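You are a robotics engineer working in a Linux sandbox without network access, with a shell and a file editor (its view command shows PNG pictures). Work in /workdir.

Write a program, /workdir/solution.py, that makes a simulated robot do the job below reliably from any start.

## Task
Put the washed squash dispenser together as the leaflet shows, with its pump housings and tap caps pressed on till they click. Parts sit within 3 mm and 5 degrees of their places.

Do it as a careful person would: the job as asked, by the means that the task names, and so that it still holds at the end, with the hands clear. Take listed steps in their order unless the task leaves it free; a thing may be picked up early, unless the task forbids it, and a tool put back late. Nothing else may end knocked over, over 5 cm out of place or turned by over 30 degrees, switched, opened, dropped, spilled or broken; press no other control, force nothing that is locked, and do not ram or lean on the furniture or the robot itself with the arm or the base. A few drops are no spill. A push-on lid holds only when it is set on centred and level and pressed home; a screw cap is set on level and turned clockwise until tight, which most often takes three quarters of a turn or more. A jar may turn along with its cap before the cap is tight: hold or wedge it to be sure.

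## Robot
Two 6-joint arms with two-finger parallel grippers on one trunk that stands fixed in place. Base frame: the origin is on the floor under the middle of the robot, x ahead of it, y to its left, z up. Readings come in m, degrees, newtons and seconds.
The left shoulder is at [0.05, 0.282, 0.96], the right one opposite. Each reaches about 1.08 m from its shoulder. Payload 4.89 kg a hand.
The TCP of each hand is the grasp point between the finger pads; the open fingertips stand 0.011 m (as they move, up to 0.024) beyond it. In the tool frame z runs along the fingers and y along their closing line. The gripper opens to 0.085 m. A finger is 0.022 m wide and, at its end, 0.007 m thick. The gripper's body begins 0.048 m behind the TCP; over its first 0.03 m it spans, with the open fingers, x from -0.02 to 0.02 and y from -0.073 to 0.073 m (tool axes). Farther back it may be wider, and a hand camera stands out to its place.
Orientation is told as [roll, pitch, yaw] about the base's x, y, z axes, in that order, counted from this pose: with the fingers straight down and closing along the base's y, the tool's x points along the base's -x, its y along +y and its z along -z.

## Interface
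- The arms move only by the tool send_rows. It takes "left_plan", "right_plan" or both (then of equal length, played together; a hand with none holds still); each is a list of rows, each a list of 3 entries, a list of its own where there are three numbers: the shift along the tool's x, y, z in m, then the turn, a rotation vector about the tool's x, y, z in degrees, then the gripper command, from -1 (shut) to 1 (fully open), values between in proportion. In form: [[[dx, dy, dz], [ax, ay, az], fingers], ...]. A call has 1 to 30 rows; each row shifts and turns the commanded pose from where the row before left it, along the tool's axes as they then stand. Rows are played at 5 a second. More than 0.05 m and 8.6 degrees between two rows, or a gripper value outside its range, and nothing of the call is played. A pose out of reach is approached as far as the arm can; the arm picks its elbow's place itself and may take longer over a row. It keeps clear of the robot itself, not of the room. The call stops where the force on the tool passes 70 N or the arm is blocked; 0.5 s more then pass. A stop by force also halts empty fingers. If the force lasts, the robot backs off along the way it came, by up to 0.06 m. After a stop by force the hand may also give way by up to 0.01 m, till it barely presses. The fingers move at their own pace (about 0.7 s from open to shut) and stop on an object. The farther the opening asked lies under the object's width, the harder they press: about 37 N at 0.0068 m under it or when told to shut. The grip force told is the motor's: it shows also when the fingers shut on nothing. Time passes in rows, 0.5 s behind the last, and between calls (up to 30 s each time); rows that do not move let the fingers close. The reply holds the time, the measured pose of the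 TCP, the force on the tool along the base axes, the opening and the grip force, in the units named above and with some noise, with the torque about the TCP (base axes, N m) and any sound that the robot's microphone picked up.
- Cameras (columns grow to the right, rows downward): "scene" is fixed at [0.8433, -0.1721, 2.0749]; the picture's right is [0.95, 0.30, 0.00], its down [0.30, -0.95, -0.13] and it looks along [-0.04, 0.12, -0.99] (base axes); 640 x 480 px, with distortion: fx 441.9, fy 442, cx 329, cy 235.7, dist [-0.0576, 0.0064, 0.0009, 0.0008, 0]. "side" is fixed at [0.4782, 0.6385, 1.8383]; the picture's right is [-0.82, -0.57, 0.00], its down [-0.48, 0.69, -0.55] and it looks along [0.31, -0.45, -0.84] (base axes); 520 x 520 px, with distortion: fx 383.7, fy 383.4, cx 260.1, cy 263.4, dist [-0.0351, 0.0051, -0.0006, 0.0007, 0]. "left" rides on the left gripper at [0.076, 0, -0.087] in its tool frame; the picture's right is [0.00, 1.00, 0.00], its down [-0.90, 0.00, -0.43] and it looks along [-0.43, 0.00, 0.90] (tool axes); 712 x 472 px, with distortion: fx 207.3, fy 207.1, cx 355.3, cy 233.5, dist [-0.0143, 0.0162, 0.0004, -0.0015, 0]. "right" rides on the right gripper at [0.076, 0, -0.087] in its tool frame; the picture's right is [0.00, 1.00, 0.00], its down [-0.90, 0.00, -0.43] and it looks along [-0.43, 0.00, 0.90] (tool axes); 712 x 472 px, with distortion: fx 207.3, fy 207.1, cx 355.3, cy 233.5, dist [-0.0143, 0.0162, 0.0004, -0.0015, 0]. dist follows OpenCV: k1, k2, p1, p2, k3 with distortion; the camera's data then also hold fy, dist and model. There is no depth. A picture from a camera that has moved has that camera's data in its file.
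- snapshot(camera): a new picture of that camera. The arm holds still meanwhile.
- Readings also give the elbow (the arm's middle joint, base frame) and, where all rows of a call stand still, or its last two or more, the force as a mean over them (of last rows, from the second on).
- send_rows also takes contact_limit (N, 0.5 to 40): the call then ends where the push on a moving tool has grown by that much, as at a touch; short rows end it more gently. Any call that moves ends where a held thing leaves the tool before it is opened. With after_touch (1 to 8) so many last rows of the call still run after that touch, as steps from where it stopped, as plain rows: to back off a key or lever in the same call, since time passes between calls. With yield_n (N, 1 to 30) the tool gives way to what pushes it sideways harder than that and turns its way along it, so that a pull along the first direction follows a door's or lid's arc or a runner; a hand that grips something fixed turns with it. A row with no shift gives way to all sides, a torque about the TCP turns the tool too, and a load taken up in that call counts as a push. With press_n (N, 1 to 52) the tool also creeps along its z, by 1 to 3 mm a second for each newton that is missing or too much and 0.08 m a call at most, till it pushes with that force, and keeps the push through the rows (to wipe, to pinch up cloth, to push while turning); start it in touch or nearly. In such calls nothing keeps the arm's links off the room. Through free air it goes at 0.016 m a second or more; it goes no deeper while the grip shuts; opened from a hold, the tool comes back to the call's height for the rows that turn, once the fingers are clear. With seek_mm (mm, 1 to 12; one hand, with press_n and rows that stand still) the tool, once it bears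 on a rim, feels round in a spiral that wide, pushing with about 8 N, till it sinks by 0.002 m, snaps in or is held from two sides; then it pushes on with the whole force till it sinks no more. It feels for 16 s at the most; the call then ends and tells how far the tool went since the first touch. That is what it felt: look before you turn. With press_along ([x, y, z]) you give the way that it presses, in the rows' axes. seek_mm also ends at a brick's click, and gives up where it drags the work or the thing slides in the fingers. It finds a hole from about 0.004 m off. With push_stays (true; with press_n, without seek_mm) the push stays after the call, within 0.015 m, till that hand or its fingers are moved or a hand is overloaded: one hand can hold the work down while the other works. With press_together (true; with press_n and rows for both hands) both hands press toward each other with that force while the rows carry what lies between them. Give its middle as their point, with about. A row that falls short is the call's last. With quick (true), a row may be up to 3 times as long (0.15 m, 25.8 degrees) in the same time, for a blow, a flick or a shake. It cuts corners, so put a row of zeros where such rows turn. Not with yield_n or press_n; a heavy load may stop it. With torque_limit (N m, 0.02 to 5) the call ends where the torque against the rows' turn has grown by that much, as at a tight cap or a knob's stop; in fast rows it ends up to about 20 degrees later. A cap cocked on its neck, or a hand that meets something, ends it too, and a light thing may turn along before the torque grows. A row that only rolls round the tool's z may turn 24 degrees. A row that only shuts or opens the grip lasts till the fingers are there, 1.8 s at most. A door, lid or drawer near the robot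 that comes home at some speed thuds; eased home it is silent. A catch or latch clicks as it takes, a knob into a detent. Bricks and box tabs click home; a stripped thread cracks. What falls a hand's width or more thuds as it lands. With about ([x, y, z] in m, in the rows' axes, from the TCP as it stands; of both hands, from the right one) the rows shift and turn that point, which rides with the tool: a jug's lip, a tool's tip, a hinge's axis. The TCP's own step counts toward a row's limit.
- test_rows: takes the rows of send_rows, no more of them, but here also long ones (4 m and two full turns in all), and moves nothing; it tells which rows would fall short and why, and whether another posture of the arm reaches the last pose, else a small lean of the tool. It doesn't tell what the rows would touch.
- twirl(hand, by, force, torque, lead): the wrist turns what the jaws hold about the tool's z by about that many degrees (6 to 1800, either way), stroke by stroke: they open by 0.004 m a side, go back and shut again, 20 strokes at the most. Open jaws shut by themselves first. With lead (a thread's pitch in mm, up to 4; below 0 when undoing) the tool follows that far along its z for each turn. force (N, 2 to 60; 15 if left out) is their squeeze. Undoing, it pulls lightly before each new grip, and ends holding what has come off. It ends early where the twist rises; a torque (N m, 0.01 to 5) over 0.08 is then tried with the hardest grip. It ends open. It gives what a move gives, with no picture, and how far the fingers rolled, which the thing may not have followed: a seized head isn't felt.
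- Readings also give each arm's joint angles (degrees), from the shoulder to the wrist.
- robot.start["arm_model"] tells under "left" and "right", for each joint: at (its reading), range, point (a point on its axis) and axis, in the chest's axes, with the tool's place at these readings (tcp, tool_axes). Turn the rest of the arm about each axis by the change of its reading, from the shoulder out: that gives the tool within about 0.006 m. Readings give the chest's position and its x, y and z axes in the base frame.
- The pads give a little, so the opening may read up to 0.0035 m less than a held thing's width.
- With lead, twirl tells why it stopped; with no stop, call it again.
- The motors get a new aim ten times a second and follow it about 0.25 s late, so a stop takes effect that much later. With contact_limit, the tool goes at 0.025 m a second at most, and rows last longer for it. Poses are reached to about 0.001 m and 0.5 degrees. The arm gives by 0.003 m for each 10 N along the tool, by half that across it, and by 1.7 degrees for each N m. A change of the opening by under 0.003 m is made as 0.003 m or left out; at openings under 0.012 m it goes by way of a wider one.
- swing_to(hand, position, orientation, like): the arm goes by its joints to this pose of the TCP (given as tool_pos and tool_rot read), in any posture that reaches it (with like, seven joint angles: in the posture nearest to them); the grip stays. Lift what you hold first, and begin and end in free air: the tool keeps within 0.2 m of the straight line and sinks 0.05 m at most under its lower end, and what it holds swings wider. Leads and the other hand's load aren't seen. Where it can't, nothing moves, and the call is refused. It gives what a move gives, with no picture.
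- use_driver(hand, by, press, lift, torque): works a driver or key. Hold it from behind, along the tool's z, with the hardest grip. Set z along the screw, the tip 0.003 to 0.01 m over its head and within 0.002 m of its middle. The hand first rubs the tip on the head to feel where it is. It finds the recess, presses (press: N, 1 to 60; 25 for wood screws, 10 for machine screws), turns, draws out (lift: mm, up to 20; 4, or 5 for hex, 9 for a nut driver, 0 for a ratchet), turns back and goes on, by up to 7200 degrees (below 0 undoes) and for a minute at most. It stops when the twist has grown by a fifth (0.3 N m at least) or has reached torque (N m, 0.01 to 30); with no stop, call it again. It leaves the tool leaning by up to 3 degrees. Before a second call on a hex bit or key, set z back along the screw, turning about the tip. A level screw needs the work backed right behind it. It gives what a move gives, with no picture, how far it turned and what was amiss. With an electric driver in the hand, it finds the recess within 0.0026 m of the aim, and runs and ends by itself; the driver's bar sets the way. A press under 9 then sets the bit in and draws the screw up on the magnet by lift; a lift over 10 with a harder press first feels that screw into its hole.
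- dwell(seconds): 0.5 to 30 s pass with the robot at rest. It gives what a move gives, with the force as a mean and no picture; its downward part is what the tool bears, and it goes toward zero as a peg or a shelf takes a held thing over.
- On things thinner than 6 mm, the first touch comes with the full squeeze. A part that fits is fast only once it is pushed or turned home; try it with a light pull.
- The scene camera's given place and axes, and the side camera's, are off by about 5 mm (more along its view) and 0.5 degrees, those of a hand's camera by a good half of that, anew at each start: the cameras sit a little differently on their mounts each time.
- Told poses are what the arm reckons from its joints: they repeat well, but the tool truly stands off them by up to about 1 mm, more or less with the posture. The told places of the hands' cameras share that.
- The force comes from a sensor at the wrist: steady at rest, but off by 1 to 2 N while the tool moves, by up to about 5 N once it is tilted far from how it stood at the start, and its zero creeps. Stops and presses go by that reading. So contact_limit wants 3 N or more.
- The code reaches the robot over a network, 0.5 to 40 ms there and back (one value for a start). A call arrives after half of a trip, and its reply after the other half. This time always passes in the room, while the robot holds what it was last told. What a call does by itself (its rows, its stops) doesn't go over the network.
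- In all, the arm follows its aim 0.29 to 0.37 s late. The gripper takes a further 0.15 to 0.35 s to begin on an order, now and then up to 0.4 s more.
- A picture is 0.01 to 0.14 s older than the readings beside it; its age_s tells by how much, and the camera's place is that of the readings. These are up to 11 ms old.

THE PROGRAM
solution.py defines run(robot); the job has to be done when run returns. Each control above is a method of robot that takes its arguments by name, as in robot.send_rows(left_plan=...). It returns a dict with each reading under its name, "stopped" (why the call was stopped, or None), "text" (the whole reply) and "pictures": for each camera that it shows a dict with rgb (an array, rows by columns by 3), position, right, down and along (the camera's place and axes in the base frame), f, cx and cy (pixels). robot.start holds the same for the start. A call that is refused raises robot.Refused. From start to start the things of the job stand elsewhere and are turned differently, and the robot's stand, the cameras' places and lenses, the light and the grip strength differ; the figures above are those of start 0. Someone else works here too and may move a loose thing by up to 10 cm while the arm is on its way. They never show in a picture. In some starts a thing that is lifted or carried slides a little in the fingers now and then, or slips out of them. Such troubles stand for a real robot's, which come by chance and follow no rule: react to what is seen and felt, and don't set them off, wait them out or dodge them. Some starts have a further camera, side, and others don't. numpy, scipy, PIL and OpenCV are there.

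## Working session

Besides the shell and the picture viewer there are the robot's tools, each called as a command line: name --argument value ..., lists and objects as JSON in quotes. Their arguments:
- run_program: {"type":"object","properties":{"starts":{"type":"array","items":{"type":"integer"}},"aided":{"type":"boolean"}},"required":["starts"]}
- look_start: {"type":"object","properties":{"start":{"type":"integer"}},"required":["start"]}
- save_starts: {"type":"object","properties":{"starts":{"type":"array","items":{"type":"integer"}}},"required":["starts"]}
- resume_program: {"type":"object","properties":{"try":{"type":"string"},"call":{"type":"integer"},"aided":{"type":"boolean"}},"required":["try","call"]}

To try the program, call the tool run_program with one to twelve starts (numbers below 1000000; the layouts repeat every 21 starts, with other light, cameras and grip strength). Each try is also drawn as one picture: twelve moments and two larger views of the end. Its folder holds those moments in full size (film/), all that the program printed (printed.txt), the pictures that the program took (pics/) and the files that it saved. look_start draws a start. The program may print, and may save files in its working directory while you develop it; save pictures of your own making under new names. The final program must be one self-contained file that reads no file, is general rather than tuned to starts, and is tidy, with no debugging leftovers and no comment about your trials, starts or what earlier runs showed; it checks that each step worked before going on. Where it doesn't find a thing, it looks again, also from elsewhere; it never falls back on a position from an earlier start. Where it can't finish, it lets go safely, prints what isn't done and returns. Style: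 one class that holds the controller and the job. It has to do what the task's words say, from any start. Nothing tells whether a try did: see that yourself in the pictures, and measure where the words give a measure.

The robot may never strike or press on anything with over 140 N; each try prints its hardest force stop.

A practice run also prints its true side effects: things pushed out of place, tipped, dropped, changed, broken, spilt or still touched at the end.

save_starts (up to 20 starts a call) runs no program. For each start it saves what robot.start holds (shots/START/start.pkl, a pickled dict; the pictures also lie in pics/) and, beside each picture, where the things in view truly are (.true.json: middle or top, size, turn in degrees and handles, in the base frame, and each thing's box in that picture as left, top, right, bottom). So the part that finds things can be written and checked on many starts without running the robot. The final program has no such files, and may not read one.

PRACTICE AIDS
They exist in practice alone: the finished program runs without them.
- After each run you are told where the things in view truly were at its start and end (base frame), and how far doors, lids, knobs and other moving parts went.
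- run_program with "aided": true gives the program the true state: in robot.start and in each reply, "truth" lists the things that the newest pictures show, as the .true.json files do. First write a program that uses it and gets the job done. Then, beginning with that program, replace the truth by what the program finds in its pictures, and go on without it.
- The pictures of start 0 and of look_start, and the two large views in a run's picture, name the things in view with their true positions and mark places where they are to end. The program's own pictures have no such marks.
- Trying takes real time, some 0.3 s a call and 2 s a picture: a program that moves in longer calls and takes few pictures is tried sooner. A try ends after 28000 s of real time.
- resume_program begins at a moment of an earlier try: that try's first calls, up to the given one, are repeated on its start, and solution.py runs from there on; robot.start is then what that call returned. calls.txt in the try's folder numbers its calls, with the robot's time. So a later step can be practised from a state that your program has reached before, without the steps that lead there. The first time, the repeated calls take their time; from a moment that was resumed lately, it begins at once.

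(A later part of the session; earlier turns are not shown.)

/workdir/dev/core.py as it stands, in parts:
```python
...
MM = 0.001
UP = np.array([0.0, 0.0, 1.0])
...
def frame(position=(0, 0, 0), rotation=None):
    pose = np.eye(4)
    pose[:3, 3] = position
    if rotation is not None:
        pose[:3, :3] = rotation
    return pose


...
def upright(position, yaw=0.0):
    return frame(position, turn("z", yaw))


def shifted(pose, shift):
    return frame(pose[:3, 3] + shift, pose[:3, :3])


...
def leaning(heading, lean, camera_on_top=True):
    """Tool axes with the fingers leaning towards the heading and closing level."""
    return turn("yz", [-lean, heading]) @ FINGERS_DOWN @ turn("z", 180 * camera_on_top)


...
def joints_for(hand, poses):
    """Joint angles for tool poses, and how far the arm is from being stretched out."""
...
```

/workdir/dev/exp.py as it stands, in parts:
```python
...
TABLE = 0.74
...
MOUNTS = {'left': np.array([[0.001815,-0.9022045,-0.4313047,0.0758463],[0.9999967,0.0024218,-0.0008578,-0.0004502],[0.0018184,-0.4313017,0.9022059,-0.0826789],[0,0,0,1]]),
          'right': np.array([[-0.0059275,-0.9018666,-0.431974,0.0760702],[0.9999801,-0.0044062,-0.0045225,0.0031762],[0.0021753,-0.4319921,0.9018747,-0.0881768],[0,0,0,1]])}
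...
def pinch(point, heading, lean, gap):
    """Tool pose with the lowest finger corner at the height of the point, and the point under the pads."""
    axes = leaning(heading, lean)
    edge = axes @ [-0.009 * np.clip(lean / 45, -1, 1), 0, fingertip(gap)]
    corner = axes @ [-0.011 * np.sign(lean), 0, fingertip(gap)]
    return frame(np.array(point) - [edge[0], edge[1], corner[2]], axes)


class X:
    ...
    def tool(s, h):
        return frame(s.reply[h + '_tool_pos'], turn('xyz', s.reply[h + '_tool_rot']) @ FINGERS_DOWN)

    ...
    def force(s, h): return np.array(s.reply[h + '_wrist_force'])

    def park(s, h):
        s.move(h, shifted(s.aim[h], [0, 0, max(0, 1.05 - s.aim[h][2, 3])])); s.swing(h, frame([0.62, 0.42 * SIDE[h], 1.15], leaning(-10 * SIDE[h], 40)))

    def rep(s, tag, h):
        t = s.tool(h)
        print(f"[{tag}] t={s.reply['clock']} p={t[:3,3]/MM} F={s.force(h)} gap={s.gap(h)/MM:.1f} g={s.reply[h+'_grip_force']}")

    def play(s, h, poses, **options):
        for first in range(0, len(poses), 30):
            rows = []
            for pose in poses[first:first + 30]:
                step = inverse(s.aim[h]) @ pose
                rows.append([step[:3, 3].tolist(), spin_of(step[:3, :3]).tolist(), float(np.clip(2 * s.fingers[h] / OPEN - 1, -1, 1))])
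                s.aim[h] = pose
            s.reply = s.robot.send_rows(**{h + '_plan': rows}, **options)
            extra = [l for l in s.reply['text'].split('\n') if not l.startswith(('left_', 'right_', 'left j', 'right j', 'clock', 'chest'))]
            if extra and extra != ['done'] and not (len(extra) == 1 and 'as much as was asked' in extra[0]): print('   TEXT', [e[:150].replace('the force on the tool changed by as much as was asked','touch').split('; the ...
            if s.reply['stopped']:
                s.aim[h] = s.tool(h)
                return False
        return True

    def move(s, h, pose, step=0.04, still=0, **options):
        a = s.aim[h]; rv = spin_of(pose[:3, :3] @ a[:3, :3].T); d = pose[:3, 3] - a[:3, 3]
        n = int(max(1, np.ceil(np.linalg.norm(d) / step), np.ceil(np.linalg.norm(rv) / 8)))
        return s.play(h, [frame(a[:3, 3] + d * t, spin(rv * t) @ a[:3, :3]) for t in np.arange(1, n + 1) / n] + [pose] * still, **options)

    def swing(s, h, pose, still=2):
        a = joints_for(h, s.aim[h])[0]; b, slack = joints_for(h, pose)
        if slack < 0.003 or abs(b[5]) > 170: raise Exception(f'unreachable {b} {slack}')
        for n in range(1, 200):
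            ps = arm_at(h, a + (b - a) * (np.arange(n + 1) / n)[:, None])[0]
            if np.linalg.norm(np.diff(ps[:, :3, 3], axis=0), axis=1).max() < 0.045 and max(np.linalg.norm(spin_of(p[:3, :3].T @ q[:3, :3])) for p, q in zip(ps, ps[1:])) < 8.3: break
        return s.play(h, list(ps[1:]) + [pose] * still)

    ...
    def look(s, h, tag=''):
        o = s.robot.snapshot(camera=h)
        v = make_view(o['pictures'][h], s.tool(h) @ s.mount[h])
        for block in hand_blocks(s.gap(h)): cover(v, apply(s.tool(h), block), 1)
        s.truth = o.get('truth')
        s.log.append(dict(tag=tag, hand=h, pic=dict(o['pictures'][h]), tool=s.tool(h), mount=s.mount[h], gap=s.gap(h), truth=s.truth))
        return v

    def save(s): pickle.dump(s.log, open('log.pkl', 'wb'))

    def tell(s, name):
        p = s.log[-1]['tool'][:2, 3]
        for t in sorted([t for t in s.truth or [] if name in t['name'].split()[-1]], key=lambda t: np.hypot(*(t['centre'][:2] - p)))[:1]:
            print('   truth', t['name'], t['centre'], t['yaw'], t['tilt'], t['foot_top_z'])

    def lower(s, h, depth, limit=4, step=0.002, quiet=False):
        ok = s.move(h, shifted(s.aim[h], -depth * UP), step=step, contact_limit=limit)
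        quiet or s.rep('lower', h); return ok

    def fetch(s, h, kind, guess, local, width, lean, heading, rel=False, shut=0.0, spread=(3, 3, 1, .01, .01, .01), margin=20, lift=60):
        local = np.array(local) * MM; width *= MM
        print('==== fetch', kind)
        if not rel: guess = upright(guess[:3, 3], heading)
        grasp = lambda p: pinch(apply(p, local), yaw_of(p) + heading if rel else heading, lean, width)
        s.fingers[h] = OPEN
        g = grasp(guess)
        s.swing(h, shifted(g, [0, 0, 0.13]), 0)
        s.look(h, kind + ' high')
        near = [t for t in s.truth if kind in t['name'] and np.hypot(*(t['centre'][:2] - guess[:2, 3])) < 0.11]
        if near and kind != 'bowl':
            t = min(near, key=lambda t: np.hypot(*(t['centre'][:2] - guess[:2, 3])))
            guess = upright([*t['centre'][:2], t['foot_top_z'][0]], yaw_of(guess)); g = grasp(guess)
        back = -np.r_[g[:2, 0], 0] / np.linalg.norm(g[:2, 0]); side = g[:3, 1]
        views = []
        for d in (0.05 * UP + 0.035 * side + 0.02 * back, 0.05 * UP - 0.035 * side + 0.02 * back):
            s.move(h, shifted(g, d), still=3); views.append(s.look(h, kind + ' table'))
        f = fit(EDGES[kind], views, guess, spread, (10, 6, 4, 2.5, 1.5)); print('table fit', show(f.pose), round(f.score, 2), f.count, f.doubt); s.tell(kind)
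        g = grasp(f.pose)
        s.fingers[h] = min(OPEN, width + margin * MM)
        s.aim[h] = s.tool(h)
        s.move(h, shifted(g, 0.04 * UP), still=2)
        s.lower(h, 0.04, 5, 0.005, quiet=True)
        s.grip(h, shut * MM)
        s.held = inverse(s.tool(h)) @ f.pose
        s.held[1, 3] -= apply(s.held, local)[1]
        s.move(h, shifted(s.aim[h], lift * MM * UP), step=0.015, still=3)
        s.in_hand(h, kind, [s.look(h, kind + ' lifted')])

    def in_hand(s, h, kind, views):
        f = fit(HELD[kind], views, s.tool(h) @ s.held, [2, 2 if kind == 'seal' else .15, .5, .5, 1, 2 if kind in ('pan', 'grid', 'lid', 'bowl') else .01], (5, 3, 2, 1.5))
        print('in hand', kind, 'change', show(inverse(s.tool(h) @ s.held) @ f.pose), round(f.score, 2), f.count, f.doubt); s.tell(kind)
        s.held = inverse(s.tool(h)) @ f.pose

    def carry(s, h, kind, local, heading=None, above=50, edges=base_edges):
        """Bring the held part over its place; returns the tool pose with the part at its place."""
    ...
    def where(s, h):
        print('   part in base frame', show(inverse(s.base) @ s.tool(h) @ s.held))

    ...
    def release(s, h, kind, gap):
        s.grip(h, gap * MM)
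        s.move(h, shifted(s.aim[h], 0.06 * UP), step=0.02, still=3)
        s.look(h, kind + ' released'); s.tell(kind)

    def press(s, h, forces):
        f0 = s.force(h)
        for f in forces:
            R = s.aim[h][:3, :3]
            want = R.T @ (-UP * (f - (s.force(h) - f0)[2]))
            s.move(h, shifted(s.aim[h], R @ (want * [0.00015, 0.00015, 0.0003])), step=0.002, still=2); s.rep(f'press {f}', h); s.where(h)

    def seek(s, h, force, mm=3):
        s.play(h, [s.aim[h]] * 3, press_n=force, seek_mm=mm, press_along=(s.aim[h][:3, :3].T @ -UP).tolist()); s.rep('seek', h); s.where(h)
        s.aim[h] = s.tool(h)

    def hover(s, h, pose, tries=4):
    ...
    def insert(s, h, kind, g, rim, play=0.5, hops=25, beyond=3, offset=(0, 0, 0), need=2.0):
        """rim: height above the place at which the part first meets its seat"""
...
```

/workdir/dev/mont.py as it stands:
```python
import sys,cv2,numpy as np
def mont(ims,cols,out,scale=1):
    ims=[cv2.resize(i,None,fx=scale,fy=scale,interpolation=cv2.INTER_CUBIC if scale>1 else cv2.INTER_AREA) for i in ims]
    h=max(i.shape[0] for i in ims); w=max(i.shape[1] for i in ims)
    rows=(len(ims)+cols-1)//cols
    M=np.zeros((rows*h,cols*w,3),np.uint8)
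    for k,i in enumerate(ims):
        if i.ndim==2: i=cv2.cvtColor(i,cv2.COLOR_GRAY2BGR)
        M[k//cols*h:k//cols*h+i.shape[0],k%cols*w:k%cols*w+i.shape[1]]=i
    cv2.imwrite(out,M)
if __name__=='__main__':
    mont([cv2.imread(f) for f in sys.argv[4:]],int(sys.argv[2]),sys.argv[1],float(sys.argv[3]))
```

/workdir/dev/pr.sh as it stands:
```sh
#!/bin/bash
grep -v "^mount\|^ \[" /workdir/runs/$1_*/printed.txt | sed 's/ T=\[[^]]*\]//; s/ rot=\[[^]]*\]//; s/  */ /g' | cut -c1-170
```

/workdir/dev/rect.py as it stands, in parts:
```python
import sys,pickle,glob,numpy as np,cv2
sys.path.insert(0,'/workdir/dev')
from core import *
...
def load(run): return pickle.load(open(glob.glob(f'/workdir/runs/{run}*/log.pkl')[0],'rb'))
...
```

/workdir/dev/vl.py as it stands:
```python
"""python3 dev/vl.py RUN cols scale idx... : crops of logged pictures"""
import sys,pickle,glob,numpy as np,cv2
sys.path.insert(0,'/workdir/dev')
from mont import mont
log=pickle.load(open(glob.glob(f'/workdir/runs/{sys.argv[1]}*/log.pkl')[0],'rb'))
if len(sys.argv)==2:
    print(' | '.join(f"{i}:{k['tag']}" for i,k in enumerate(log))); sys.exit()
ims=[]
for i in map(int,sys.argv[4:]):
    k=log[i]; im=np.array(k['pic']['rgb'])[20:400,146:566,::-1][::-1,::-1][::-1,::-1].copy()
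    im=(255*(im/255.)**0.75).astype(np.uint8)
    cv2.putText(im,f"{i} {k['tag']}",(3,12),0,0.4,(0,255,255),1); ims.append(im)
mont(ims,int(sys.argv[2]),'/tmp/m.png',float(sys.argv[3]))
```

```bash
cd /workdir; dev/pr.sh 011 | grep -v "table fit" | head -52; tail -3 runs/011*/calls.txt | cut -c1-150
```

```text
==== fetch pan
 truth drip pan [0.697, 0.001, 0.751] -89.0 0 [0.74, 0.762]
[grip] t=14.2 p=[687.3 105.5 774.5] F=[-3.1 3.5 -0.7] gap=2.8 g=32.4
in hand pan change [-0.21 0. -0.61] rpy [ 0.26 0.18 -0.02] 1.0 59 [0.26 0.14 0.33 0.3 0.92 0.13]
 truth drip pan [0.696, 0.001, 0.809] -89.0 1 [0.797, 0.822]
base fit [950.88 1.07 739.67] rpy [-0. -0. 0.] 0.29 25 [1.08 1.08 0.25 0.01 0.01 0.46]
 hop 0 2 [0. 0.] landed [ 0.47 -0.07 0.54] F [-3. 3. -0.2]
 part in base frame [-131.56 -0.16 10.78] rpy [-0.12 -0.11 -0.05]
 truth drip pan [0.818, 0.0, 0.763] -90.0 0 [0.752, 0.774]
[grip] t=31.2 p=[810.1 104.6 786.4] F=[-3.2 3. -0.7] gap=20.1 g=0.0
 truth drip pan [0.818, 0.0, 0.763] -90.0 0 [0.752, 0.774]
==== fetch grid
 truth drip grid [0.697, 0.286, 0.755] -88.0 0 [0.74, 0.771]
[grip] t=60.7 p=[687.2 286.5 786. ] F=[1.2 1. 1.7] gap=13.9 g=36.8
in hand grid change [-0.43 -0.01 0.37] rpy [-0.11 -0.18 0.09] 0.94 63 [0.2 0.14 0.19 0.2 0.69 0.16]
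 truth drip grid [0.697, 0.287, 0.815] -88.0 0 [0.8, 0.831]
base fit [950.53 -0.17 740.32] rpy [ 0. -0. 0.05] 0.65 72 [0.36 0.2 0.08 0.01 0.01 0.12]
in hand grid change [-0.02 0. -0.02] rpy [0.03 0.02 0.01] 0.93 62 [0.21 0.14 0.2 0.21 0.72 0.17]
 truth drip grid [0.819, 0.0, 0.807] -90.0 0 [0.791, 0.822]
 hop 0 4 [0. 0.] landed [-0.34 0.04 3.99] F [1.6 0.7 2.4]
 part in base frame [-132.13 0.04 16.04] rpy [-0.01 -0.27 0.07]
 truth drip grid [0.818, -0.001, 0.771] -90.0 0 [0.756, 0.787]
[grip] t=82.4 p=[808.4 -0.5 801.8] F=[1.9 0.5 1.9] gap=30.1 g=0.1
 truth drip grid [0.818, -0.001, 0.771] -90.0 0 [0.756, 0.787]
==== fetch seal
 truth bowl seal [0.74, 0.447, 0.745] 0.0 0 [0.74, 0.75]
[grip] t=108.3 p=[781.9 364. 769. ] F=[-3.4 3.3 -0.8] gap=5.6 g=34.5
in hand seal change [-3.54 0.39 -0.07] rpy [0.08 0.17 0. ] 1.0 55 [0.17 0.19 0.43 0.48 0.9 0.01]
 truth bowl seal [0.78, 0.338, 0.805] 151.0 0 [0.8, 0.81]
base fit [951.47 0.79 739.36] rpy [-0. 0. 0.06] 0.97 304 [0.11 0.17 0.19 0.01 0.01 0.08]
in hand seal change [-0.01 0.04 0.07] rpy [ 0.03 -0.08 -0. ] 1.0 55 [0.17 0.2 0.43 0.48 0.91 0.01]
 truth bowl seal [0.95, 0.064, 0.935] 125.0 0 [0.93, 0.941]
[lower] t=126.9 p=[962.7 87.1 929.8] F=[-3.2 2.6 -0.1] gap=5.6 g=34.6
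 part in base frame [ -0.37 63.11 160.1 ] rpy [ 0.03 0.09 -40.33]
[press 4] t=128.2 p=[962.6 87.1 929.8] F=[-2.8 2.5 1.5] gap=5.6 g=34.5
 part in base frame [ -0.42 63.07 160.11] rpy [ 0.03 -0.01 -40.33]
[press 7] t=129.4 p=[963.2 87. 929.7] F=[-3.7 3. 3. ] gap=5.6 g=35.2
 part in base frame [ 0.33 62.85 160.04] rpy [ -0.04 -0.01 -39.89]
 truth bowl seal [0.95, 0.063, 0.906] 125.0 0 [0.901, 0.911]
[grip] t=131.2 p=[963.1 87. 929.8] F=[-3.3 2.5 -1. ] gap=13.9 g=0.1
 truth bowl seal [0.95, 0.063, 0.905] 125.0 1 [0.899, 0.911]
[lower] t=139.6 p=[945.6 68.9 929.8] F=[-3.6 1.9 -1.3] gap=46.8 g=0.0
 part in base frame [ 0.22 63.31 156.8 ] rpy [ 0.3 -0.12 -0. ]
 truth bowl seal [0.95, 0.063, 0.901] 125.0 6 [0.892, 0.91]
[lower] t=143.2 p=[945.3 68.9 924. ] F=[-3.1 2.9 -1.7] gap=46.8 g=0.1
 part in base frame [ -0.08 63.31 151. ] rpy [ 0.3 -0.12 -0. ]
 truth bowl seal [0.95, 0.063, 0.895] 125.0 6 [0.887, 0.904]
[lower] t=147.5 p=[945.8 68.1 908.8] F=[-3.1 2.2 5.3] gap=47.1 g=1.2
 part in base frame [ 0.58 62.42 135.84] rpy [ 0.16 -0.4 -0.04]
 truth bowl seal [0.95, 0.063, 0.881] 125.0 3 [0.874, 0.889]
[lower] t=150.1 p=[946.2 68. 907.8] F=[-3.3 2.5 6.6] gap=47.1 g=1.4
 part in base frame [ 1.02 62.28 134.86] rpy [ 0.1 -0.48 -0.04]
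111 154.6 s send_rows
112 156.5 s send_rows
113 156.5 s snapshot
```

```bash
cd /workdir
cat > dev/e4.py <<'E'
def run(robot):
    x = X(robot, MOUNTS)
    x.base = upright([0.9507, 0.0008, TABLE], 0)
    try:
        x.park('left'); h = 'right'
        x.fetch(h, 'bush', upright([0.749, -0.093, TABLE]), (0, 0, 4), 12, 40, 40)
        g = x.carry(h, 'bush', (0, 63, 165), heading=45, above=30)
        x.insert(h, 'bush', g, 15, 0.5)
        x.release(h, 'bush', 22)
        x.move(h, shifted(x.aim[h], [-0.1, 0, 0.1]))
        x.fetch(h, 'impeller', upright([0.78, -0.327, TABLE]), (0, 0, 3), 36, 40, -35)
        x.move(h, shifted(x.aim[h], [0, 0, 0.25]))
        g = x.carry(h, 'impeller', (0, 63, 165), heading=45, above=30)
        x.insert(h, 'impeller', g, 15, 0.5, need=4)
        x.release(h, 'impeller', 46)
        x.park(h); h = 'left'
        x.fetch(h, 'housing', upright([0.8235, 0.2517, TABLE]), (0, 0, 8), 52, 40, -25)
        g = x.carry(h, 'housing', (0, 63, 150), heading=-40, above=45)
        x.insert(h, 'housing', g, 30, 0.5, beyond=8, need=5)
        x.press(h, [8, 14, 20, 26, 32, 38]); x.look(h); x.tell('housing')
        x.move(h, shifted(x.tool(h), 0.0 * UP), still=2)
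        x.release(h, 'housing', 62)
        x.park(h); h = 'right'
        x.fetch(h, 'tube', upright([0.69, -0.357, TABLE + 0.005]), (0, 0, 25), 12, 40, 25)
        g = x.carry(h, 'tube', (0, 63, 178), heading=45, above=30)
        x.insert(h, 'tube', g, 15, 0.4, beyond=5, need=5)
        x.release(h, 'tube', 22)
        x.park(h)
    finally:
        x.save()
E
cat dev/core.py dev/exp.py dev/e4.py > solution.py
```

```text
(no output)
```

resume_program --try "011_start0" --call 112 --aided true

```text
start 0: the program ran to its end; ended at 340 s after 129 calls; force stops 0; side effects: none; picture: runs/012_start0/film.png
truly, at the start (base frame, m): drip pan middle [0.697, 0.001, 0.751], turned -89.0 degrees; drip grid middle [0.697, 0.286, 0.755], turned -88.0 degrees; bowl seal middle [0.74, 0.447, 0.745], turned 0.0 degrees; pump bush middle [0.749, -0.093, 0.747], turned -74.0 degrees; impeller middle [0.78, -0.327, 0.746], turned -125.0 degrees; spray tube middle [0.69, -0.357, 0.777], turned -67.0 degrees; dispenser bowl middle [0.983, 0.233, 0.808], turned -81.0 degrees; tap piston middle [0.655, -0.233, 0.762], turned -1.0 degrees; bowl lid middle [0.95, 0.413, 0.755], turned -146.0 degrees; bowl seal middle [0.784, 0.336, 0.745], turned 158.0 degrees; pump bush middle [0.779, -0.394, 0.747], turned -89.0 degrees; impeller middle [0.79, -0.464, 0.746], turned 54.0 degrees; spray tube middle [0.71, -0.403, 0.777], turned -67.0 degrees; dispenser bowl middle [0.951, -0.269, 0.808], turned -81.0 degrees; tap piston middle [0.709, -0.463, 0.762], turned -37.0 degrees; bowl lid middle [0.986, -0.453, 0.755], turned -76.0 degrees
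truly, at the end (base frame, m): drip pan middle [0.818, 0.0, 0.763], turned -90.0 degrees; drip grid middle [0.818, -0.001, 0.771], turned -90.0 degrees; bowl seal middle [0.74, 0.447, 0.745], turned 0.0 degrees; impeller middle [0.95, 0.063, 0.911], turned -45.0 degrees; spray tube middle [0.95, 0.062, 0.958], turned -47.0 degrees; dispenser bowl middle [0.983, 0.233, 0.808], turned -81.0 degrees; tap piston middle [0.655, -0.233, 0.762], turned -1.0 degrees; bowl lid middle [0.95, 0.413, 0.755], turned -146.0 degrees; bowl seal middle [0.95, 0.063, 0.88], turned 125.0 degrees; pump bush middle [0.779, -0.394, 0.747], turned -89.0 degrees; impeller middle [0.79, -0.464, 0.746], turned 54.0 degrees; spray tube middle [0.71, -0.403, 0.777], turned -67.0 degrees; dispenser bowl middle [0.951, -0.269, 0.808], turned -81.0 degrees; tap piston middle [0.709, -0.463, 0.762], turned -37.0 degrees; bowl lid middle [0.986, -0.453, 0.755], turned -76.0 degrees; pump housing middle [0.95, 0.063, 0.92], turned -94.0 degrees
e frame [  0.25  62.32 159.24] rpy [ -0.13  -0.14 -40.25]
[press 20] t=286.8 p=[945.6  68.1 929.9] F=[-10.2   6.   11.7] gap=51.5 g=36.5
   part in base frame [  0.33  62.23 159.16] rpy [ -0.06  -0.24 -40.19]
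[press 26] t=288.3 p=[945.6  68.1 929.9] F=[-13.1   6.   16.5] gap=51.5 g=36.3
   part in base frame [  0.33  62.23 159.16] rpy [ -0.06  -0.24 -40.19]
[press 32] t=289.8 p=[945.6  68.  929.7] F=[-18.9   8.4  21.4] gap=51.5 g=36.6
   part in base frame [  0.44  62.08 158.98] rpy [  0.02  -0.44 -40.22]
   TEXT ['heard: snap']
[press 38] t=291.4 p=[945.7  67.9 928. ] F=[-21.7  11.2  23.7] gap=51.5 g=37.0
   part in base frame [  0.73  62.03 157.31] rpy [  0.33  -0.64 -40.27]
[grip] t=294.0 p=[946.7  68.2 928. ] F=[-3.3  2.6 -1.9] gap=62.3 g=0.1
==== fetch tube
   TEXT ['the right forearm leant on something, up to 27 N', 'stops so far: 1', 'stopped in row 4 (right hand): the arm was blocked']
   TEXT ['the right forearm leant on something, up to 14 N', 'stops so far: 1']
table fit [ 690.27 -355.72  744.95] rpy [-0. -0. 25.] 0.98 102 [0.15 0.14 0.62 0.01 0.01 0.01]
   truth spray tube [0.69, -0.357, 0.777] -67.0 0 [0.745, 0.809]
   TEXT ['stops so far: 1']
   TEXT ['stops so far: 1']
   TEXT ['stops so far: 1']
[grip] t=311.5 p=[ 681.5 -359.6  795.8] F=[0.2 1.2 1.2] gap=12.1 g=36.7
   TEXT ['stops so far: 1']
in hand tube change [ 0.15  0.01 -0.03] rpy [-0.11  0.06 -0.  ] 0.95 19 [0.98 0.15 0.49 0.25 0.87 0.01]
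   truth spray tube [0.69, -0.357, 0.837] -67.0 0 [0.805, 0.869]
   TEXT ['stops so far: 1']
   TEXT ['stops so far: 1']
   TEXT ['stops so far: 1']
   TEXT ['stops so far: 1']
base fit [950.31   0.32 740.14] rpy [-0.    0.    0.09] 0.64 145 [0.19 0.15 0.29 0.01 0.01 0.13]
   TEXT ['stops so far: 1']
in hand tube change [ 0.05  0.01 -0.01] rpy [-0.13  0.02 -0.  ] 0.91 20 [0.98 0.15 0.49 0.22 0.87 0.01]
   truth spray tube [0.95, 0.063, 0.979] -48.0 0 [0.947, 1.011]
   TEXT ['stops so far: 1']
   TEXT ['stops so far: 1']
   TEXT ['stops so far: 1']
   TEXT ['stops so far: 1', 'stopped in row 8 (right hand): touch']
   hop 0 2 [0. 0.] landed [-0.19 -0.22  7.89] F [-0.3  2.1  1.5]
   part in base frame [ -0.09  62.84 185.91] rpy [-0.01 -0.12 44.81]
   truth spray tube [0.95, 0.062, 0.958] -48.0 0 [0.926, 0.99]
   TEXT ['stops so far: 1']
[grip] t=333.0 p=[943.   56.1 976.9] F=[-0.6  1.7  0.3] gap=22.3 g=0.0
   TEXT ['stops so far: 1']
   truth spray tube [0.95, 0.062, 0.958] -47.0 0 [0.926, 0.99]
   TEXT ['stops so far: 1']
   TEXT ['stops so far: 1']
```

```bash
cd /workdir; dev/pr.sh 012 | grep -v "table fit" | head -52; tail -3 runs/012*/calls.txt | cut -c1-150
```

```text
==== fetch bush
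 truth pump bush [0.749, -0.093, 0.747] -74.0 0 [0.74, 0.754]
[grip] t=174.4 p=[741. -98.3 768.9] F=[0.1 0.4 0.4] gap=12.1 g=36.7
in hand bush change [0.41 0.03 0.02] rpy [ 0.01 -0.34 -0. ] 0.7 21 [0.25 0.14 0.5 0.49 0.88 0.01]
 truth pump bush [0.749, -0.093, 0.807] -74.0 0 [0.8, 0.814]
base fit [950.02 0.12 740.28] rpy [-0. 0. 0.03] 0.96 243 [0.12 0.1 0.18 0.01 0.01 0.09]
in hand bush change [0.18 0.01 0.03] rpy [ 0. -0.33 -0. ] 0.83 25 [0.24 0.14 0.5 0.49 0.87 0.01]
 truth pump bush [0.95, 0.063, 0.941] -69.0 1 [0.934, 0.948]
 hop 0 4 [0. 0.] landed [ 0.55 0.44 -0.55] F [-1.1 1. 4. ]
 part in base frame [ 0.64 63.62 164.52] rpy [ 0.09 -0.37 45.03]
 truth pump bush [0.95, 0.063, 0.912] -68.0 0 [0.905, 0.919]
[grip] t=196.4 p=[943.3 56.5 932.4] F=[-0.2 0.9 0.3] gap=22.0 g=0.1
 truth pump bush [0.95, 0.063, 0.912] -68.0 0 [0.905, 0.919]
==== fetch impeller
 truth impeller [0.78, -0.327, 0.746] -125.0 0 [0.74, 0.752]
[grip] t=218.5 p=[ 773. -321.9 768.5] F=[ 2.5 -0.2 2.2] gap=36.0 g=37.3
in hand impeller change [ 0.15 0.01 -0.07] rpy [-0.01 0.02 -0. ] 1.0 34 [0.17 0.12 0.44 0.49 1. 0.01]
 truth impeller [0.779, -0.327, 0.806] -125.0 0 [0.8, 0.812]
base fit [949.93 0.4 740.37] rpy [-0. 0. 0.01] 0.96 220 [0.13 0.11 0.2 0.01 0.01 0.09]
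in hand impeller change [-0.04 -0.01 -0.16] rpy [0. 0.06 0. ] 0.97 33 [0.2 0.13 0.46 0.5 1. 0.01]
 truth impeller [0.95, 0.062, 0.941] -45.0 0 [0.935, 0.948]
 hop 0 1 [0. 0.] landed [0.39 0.24 0.17] F [-0.1 1.7 1.1]
 part in base frame [ 0.39 63.32 165.19] rpy [ 0.07 -0.13 45.15]
 truth impeller [0.95, 0.063, 0.911] -45.0 0 [0.905, 0.917]
[grip] t=244.9 p=[944.1 57.4 934. ] F=[-0.2 1.7 0.2] gap=45.6 g=0.1
 truth impeller [0.95, 0.063, 0.911] -45.0 0 [0.905, 0.917]
==== fetch housing
 truth pump housing [0.823, 0.25, 0.76] -79.0 0 [0.74, 0.781]
[grip] t=264.5 p=[817. 254.4 769.9] F=[-3.1 3.3 -0.8] gap=51.5 g=36.2
in hand housing change [ 0.45 0.03 -0.81] rpy [-0.17 0.16 -0. ] 0.97 63 [0.3 0.13 0.35 0.27 0.56 0.01]
 truth pump housing [0.823, 0.251, 0.82] -79.0 0 [0.799, 0.84]
base fit [951.58 0.56 739.06] rpy [-0. 0. 0.02] 0.83 285 [0.12 0.15 0.18 0.01 0.01 0.09]
in hand housing change [0.46 0.01 0.15] rpy [-0.04 -0.5 0. ] 0.78 51 [0.34 0.13 0.4 0.28 0.61 0.01]
 hop 0 2 [0. 0.] landed [ 0.06 -0.44 9.32] F [-3.6 2.5 -0.4]
 part in base frame [ 0.05 62.51 159.33] rpy [ -0.05 -0.04 -40.09]
[press 8] t=283.9 p=[945.6 68.3 930. ] F=[-6.3 1.9 2. ] gap=51.5 g=36.4
 part in base frame [ 0.26 62.43 159.24] rpy [ -0.13 -0.14 -40.15]
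[press 14] t=285.4 p=[945.6 68.2 930. ] F=[-8.8 4.2 6.6] gap=51.5 g=36.7
 part in base frame [ 0.25 62.32 159.24] rpy [ -0.13 -0.14 -40.25]
[press 20] t=286.8 p=[945.6 68.1 929.9] F=[-10.2 6. 11.7] gap=51.5 g=36.5
 part in base frame [ 0.33 62.23 159.16] rpy [ -0.06 -0.24 -40.19]
[press 26] t=288.3 p=[945.6 68.1 929.9] F=[-13.1 6. 16.5] gap=51.5 g=36.3
 part in base frame [ 0.33 62.23 159.16] rpy [ -0.06 -0.24 -40.19]
[press 32] t=289.8 p=[945.6 68. 929.7] F=[-18.9 8.4 21.4] gap=51.5 g=36.6
 part in base frame [ 0.44 62.08 158.98] rpy [ 0.02 -0.44 -40.22]
 TEXT ['heard: snap']
[press 38] t=291.4 p=[945.7 67.9 928. ] F=[-21.7 11.2 23.7] gap=51.5 g=37.0
 part in base frame [ 0.73 62.03 157.31] rpy [ 0.33 -0.64 -40.27]
[grip] t=294.0 p=[946.7 68.2 928. ] F=[-3.3 2.6 -1.9] gap=62.3 g=0.1
==== fetch tube
 TEXT ['the right forearm leant on something, up to 27 N', 'stops so far: 1', 'stopped in row 4 (right hand): the arm was blocked']
 TEXT ['the right forearm leant on something, up to 14 N', 'stops so far: 1']
239 334.9 s snapshot
240 335.8 s send_rows
241 340.2 s send_rows
```

```bash
cd /workdir
python3 - <<'E'
import pickle
st=pickle.load(open('shots/0/start.pkl','rb'))
print([ (j['range']) for j in st['arm_model']['left']['joints']] if 'joints' in st['arm_model']['left'] else st['arm_model']['left'])
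s=open('dev/exp.py').read()
a=s.index("    def press(s"); b=s.index("    def seek(s")
s=s[:a]+'''    def press(s, h, top, f0=None, stop=1.5):
        if f0 is None: f0 = s.force(h) - 1.5 * UP
        z0 = s.tool(h)[2, 3]
        for i in range(20):
            f = s.force(h) - f0
            if f[2] > top: break
            s.move(h, shifted(s.aim[h], np.r_[0.15 * f[:2], -2.5] * MM), still=2); s.rep('press', h); s.where(h)
            if 'snap' in s.reply['text'] or s.tool(h)[2, 3] < z0 - stop * MM: break

'''+s[b:]
s=s.replace("'left j', 'right j',","'left j', 'right j', 'stops so',")
s=s.replace("back = -np.r_[g[:2, 0], 0] / np.linalg.norm(g[:2, 0]); side","back = -np.r_[g[:2, 0], 0] / np.linalg.norm(g[:2, 0]) * np.sign(g[2, 0]); side")
open('dev/exp.py','w').write(s)
E
cat > dev/e5.py <<'E'
def run(robot):
    x = X(robot, MOUNTS)
    x.base = upright([0.9507, 0.0008, TABLE], 0)
    try:
        h = 'left'
        x.swing(h, frame([0.7, 0.35, 1.1], leaning(180, -30)))
        x.fetch(h, 'bowl', upright([1.0281, 0.242, TABLE], 9.1), (-21, 55.5, 115), 3, -30, 180, rel=True, spread=(3, 3, 1, .01, .01, 2), margin=24, lift=40)
        x.move(h, shifted(x.aim[h], [-0.05, 0, 0.24]))
        g = x.carry(h, 'bowl', (0, 63, 135), above=125)
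        x.move(h, shifted(g, 0.07 * UP), still=3); v = x.look(h, 'bowl 70'); x.in_hand(h, 'bowl', [v])
        x.lower(h, 0.045); x.where(h)
        x.insert(h, 'bowl', g, 10, 0.8, need=6)
        x.release(h, 'bowl', 14)
        x.park(h)
    finally:
        x.save()
E
cat dev/core.py dev/exp.py dev/e5.py > solution.py; python3 -c "
from solution import *
for h,p,hd,l in [('left',[.998,.294,.855],189,-30),('left',[.998,.294,.985],189,-30),('left',[.95,.294,1.135],189,-30),('left',[.93,.118,1.135],180,-30)]:
    print(joints_for(h,pinch(p,hd,l,.01)))
"
```

```text
{'at': [4.2, -5.43, 0.0, 94.66, 89.22, 90.1, 4.25], 'range': [[-170.0, 170.0], [-95.0, 112.0], [0.0, 0.0], [2.0, 164.0], [-66.0, 273.0], [-170.0, 170.0], [-175.0, 175.0]], 'point': [[0.06, 0.42, 0.0], [0.0499, 0.2824, 0.0], [0.0499, 0.2824, 0.0], [0.0194, 0.416, 0.4231], [0.4103, 0.3873, 0.4283], [0.401, 0.2606, 0.4283], [0.5008, 0.2535, 0.3283]], 'axis': [[0.0, 0.0, -1.0], [0.0732, 0.9973, 0.0], [0.0, 0.0, 0.0], [0.0732, 0.9973, 0.0], [-0.0732, -0.9973, 0.0], [0.9973, -0.0732, -0.0001], [0.0, -0.0018, 1.0]], 'slides': [False, False, False, False, False, False, False], 'tcp': [0.5008, 0.2537, 0.1863], 'tool_axes': [[-1.0, -0.0009, 0.0], [-0.0009, 1.0, 0.0018], [0.0, 0.0018, -1.0]]}
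(array([-0.85, 58.22, 53.01, 29.63,  4.91, -8.55]), np.float64(0.0857288829352073))
(array([-0.85, 52.56, 44.26, 29.63,  4.91, -8.55]), np.float64(0.060073101201978174))
(array([-0.9 , 43.06, 39.41, 29.63,  4.93, -8.6 ]), np.float64(0.04777152975803134))
(array([-12.52,  48.69,  29.29,  29.41,   6.22, -10.88]), np.float64(0.026490968189962327))
```

resume_program --try "012_start0" --call 241 --aided true

```text
start 0: the program ran to its end; ended at 391 s after 34 calls; force stops 0; side effects: none; picture: runs/013_start0/film.png
truly, at the start (base frame, m): drip pan middle [0.697, 0.001, 0.751], turned -89.0 degrees; drip grid middle [0.697, 0.286, 0.755], turned -88.0 degrees; bowl seal middle [0.74, 0.447, 0.745], turned 0.0 degrees; pump bush middle [0.749, -0.093, 0.747], turned -74.0 degrees; impeller middle [0.78, -0.327, 0.746], turned -125.0 degrees; spray tube middle [0.69, -0.357, 0.777], turned -67.0 degrees; dispenser bowl middle [0.983, 0.233, 0.808], turned -81.0 degrees; tap piston middle [0.655, -0.233, 0.762], turned -1.0 degrees; bowl lid middle [0.95, 0.413, 0.755], turned -146.0 degrees; bowl seal middle [0.784, 0.336, 0.745], turned 158.0 degrees; pump bush middle [0.779, -0.394, 0.747], turned -89.0 degrees; impeller middle [0.79, -0.464, 0.746], turned 54.0 degrees; spray tube middle [0.71, -0.403, 0.777], turned -67.0 degrees; dispenser bowl middle [0.951, -0.269, 0.808], turned -81.0 degrees; tap piston middle [0.709, -0.463, 0.762], turned -37.0 degrees; bowl lid middle [0.986, -0.453, 0.755], turned -76.0 degrees
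truly, at the end (base frame, m): drip pan middle [0.818, 0.0, 0.763], turned -90.0 degrees; drip grid middle [0.818, -0.001, 0.771], turned -90.0 degrees; bowl seal middle [0.74, 0.447, 0.745], turned 0.0 degrees; impeller middle [0.95, 0.063, 0.911], turned -45.0 degrees; spray tube middle [0.95, 0.062, 0.958], turned -47.0 degrees; dispenser bowl middle [0.905, 0.063, 0.942], turned -90.0 degrees; tap piston middle [0.655, -0.233, 0.762], turned -1.0 degrees; bowl lid middle [0.95, 0.413, 0.755], turned -146.0 degrees; bowl seal middle [0.95, 0.063, 0.88], turned 125.0 degrees; pump bush middle [0.779, -0.394, 0.747], turned -89.0 degrees; impeller middle [0.79, -0.464, 0.746], turned 54.0 degrees; spray tube middle [0.71, -0.403, 0.777], turned -67.0 degrees; dispenser bowl middle [0.951, -0.269, 0.808], turned -81.0 degrees; tap piston middle [0.709, -0.463, 0.762], turned -37.0 degrees; bowl lid middle [0.986, -0.453, 0.755], turned -76.0 degrees; pump housing middle [0.95, 0.063, 0.92], turned -94.0 degrees
==== fetch bowl
table fit [1028.92  242.    738.7 ] rpy [-0.    0.    9.13] 0.8 359 [0.12 0.15 0.15 0.01 0.01 0.08]
   truth dispenser bowl [0.983, 0.233, 0.808] -81.0 0 [0.74, 0.875]
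[grip] t=356.6 p=[992.6 292.3 881. ] F=[-2.4  3.  -0.7] gap=2.8 g=32.4
in hand bowl change [ 0.08  0.15 -0.63] rpy [-0.26  0.07 -0.38] 0.74 117 [0.19 0.14 0.15 0.13 0.07 0.2 ]
   truth dispenser bowl [0.983, 0.234, 0.847] -81.0 1 [0.779, 0.915]
base fit [951.48   1.74 739.69] rpy [-0.   -0.    0.08] 0.42 146 [0.47 0.28 0.52 0.01 0.01 0.2 ]
in hand bowl change [ 0.13  0.12 -0.33] rpy [0.43 0.02 0.44] 0.72 115 [0.17 0.14 0.18 0.13 0.07 0.19]
   truth dispenser bowl [0.904, 0.064, 1.068] -90.0 1 [1.0, 1.137]
in hand bowl change [ 0.08  0.14 -0.03] rpy [ 0.02 -0.01  0.1 ] 0.68 108 [0.19 0.14 0.18 0.12 0.07 0.19]
   truth dispenser bowl [0.904, 0.064, 1.013] -90.0 1 [0.945, 1.082]
[lower] t=375.0 p=[ 922.8  120.3 1042.7] F=[-2.7  2.4 -3.5] gap=2.8 g=32.5
   part in base frame [ -0.55  63.56 159.67] rpy [0.18 0.18 0.21]
   hop 0 2 [0. 0.] landed [-0.04 -0.64 -1.54] F [-2.3  2.4 -3. ]
   part in base frame [  0.06  62.14 133.57] rpy [-0.08 -0.12 -0.14]
   truth dispenser bowl [0.904, 0.063, 0.943] -90.0 0 [0.875, 1.011]
[grip] t=382.9 p=[ 923.1  119.8 1016.3] F=[-2.7  2.7 -1.1] gap=13.9 g=0.0
   truth dispenser bowl [0.905, 0.063, 0.942] -90.0 0 [0.875, 1.01]
```

```bash
cd /workdir; tail -1 runs/013*/calls.txt | cut -c1-150; python3 dev/vl.py 013; python3 - <<'E'
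import sys; sys.path.insert(0,'/workdir/dev')
from rect import *
L=load('013')
ims=[]
for i in (1,3,4,7,8,9):
    im=np.array(L[i]['pic']['rgb'])[:,100:612,::-1].copy(); cv2.putText(im,f"{i} {L[i]['tag']}",(3,12),0,0.4,(0,255,255),1); ims.append(im)
mont(ims,3,'/tmp/m.png',1.2)
E
```

```text
275 391.2 s send_rows
0:bowl high | 1:bowl table | 2:bowl table | 3:bowl lifted | 4:bowl over | 5:bowl over | 6:bowl above | 7:bowl 70 | 8:bowl down | 9:bowl released
```

View /tmp/m.png

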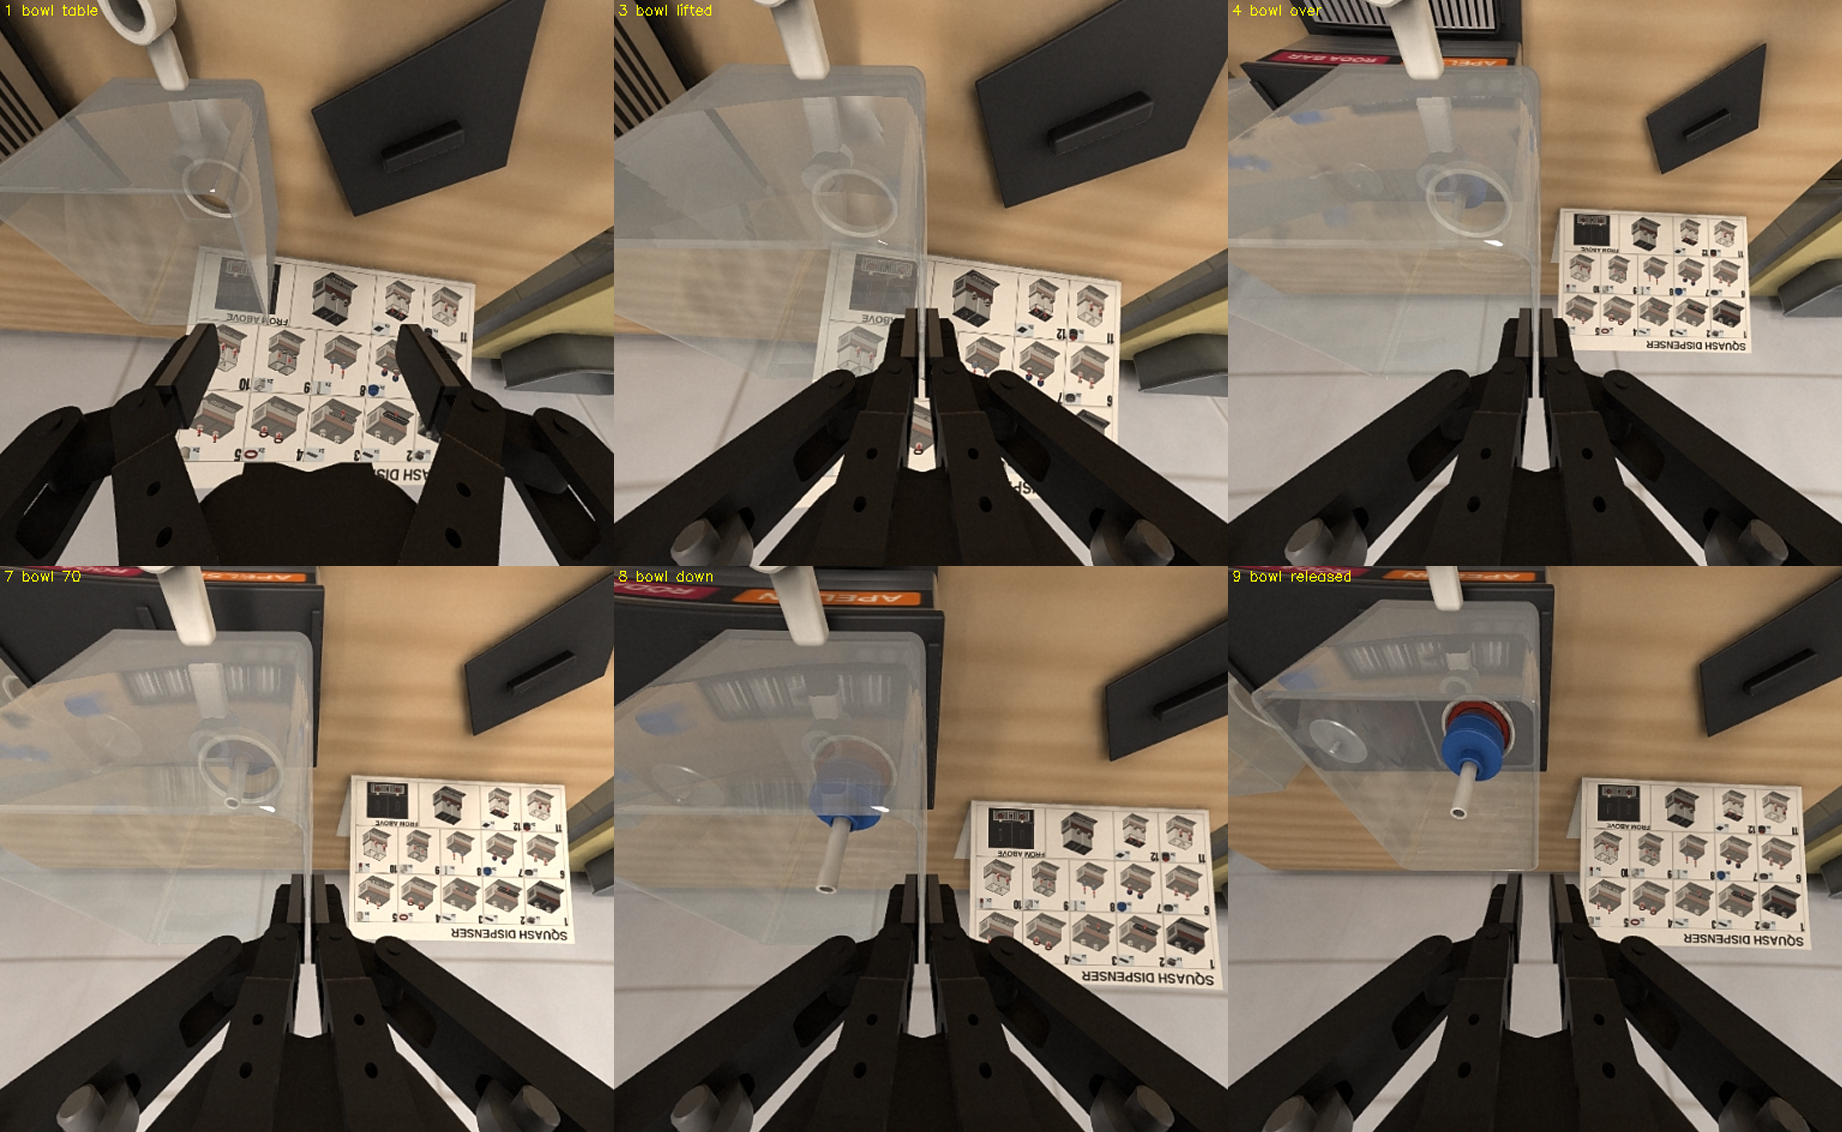

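```bash
cd /workdir
cat > dev/e6.py <<'E'
def run(robot):
    x = X(robot, MOUNTS)
    x.base = upright([0.9507, 0.0638, TABLE + 0.135], 0)
    try:
        h = 'right'
        x.swing(h, frame([0.7, -0.2, 1.1], leaning(-25, 40)))
        x.fetch(h, 'piston', upright([0.655, -0.233, TABLE]), (0, 0, 35), 12, 40, -25)
        x.move(h, shifted(x.aim[h], [0, 0, 0.2]))
        g = x.carry(h, 'piston', (-128, 0, 10), heading=0, above=50, edges=tap_edges)
        x.insert(h, 'piston', g, 34, 0.6, beyond=8, need=8)
        x.release(h, 'piston', 22)
        x.park(h); h = 'left'
        x.fetch(h, 'cap', upright([0.7243, 0.1444, TABLE]), (0, 0, 5), 34, 40, -45)
        x.move(h, shifted(x.aim[h], [0, 0, 0.15]))
        g = x.carry(h, 'cap', (-128, 0, 30), heading=-35, above=35, edges=tap_edges)
        x.hover(h, shifted(g, 0.026 * UP)); x.lower(h, 0.04); x.where(h); x.look(h); x.tell('cap'); x.tell('bowl')
        x.press(h, 35, stop=5); x.look(h); x.tell('cap'); x.tell('bowl')
        x.move(h, x.tool(h), still=2)
        x.release(h, 'cap', 44); x.tell('bowl')
    finally:
        x.save()
E
cat dev/core.py dev/exp.py dev/e6.py > solution.py
```

```text
(no output)
```

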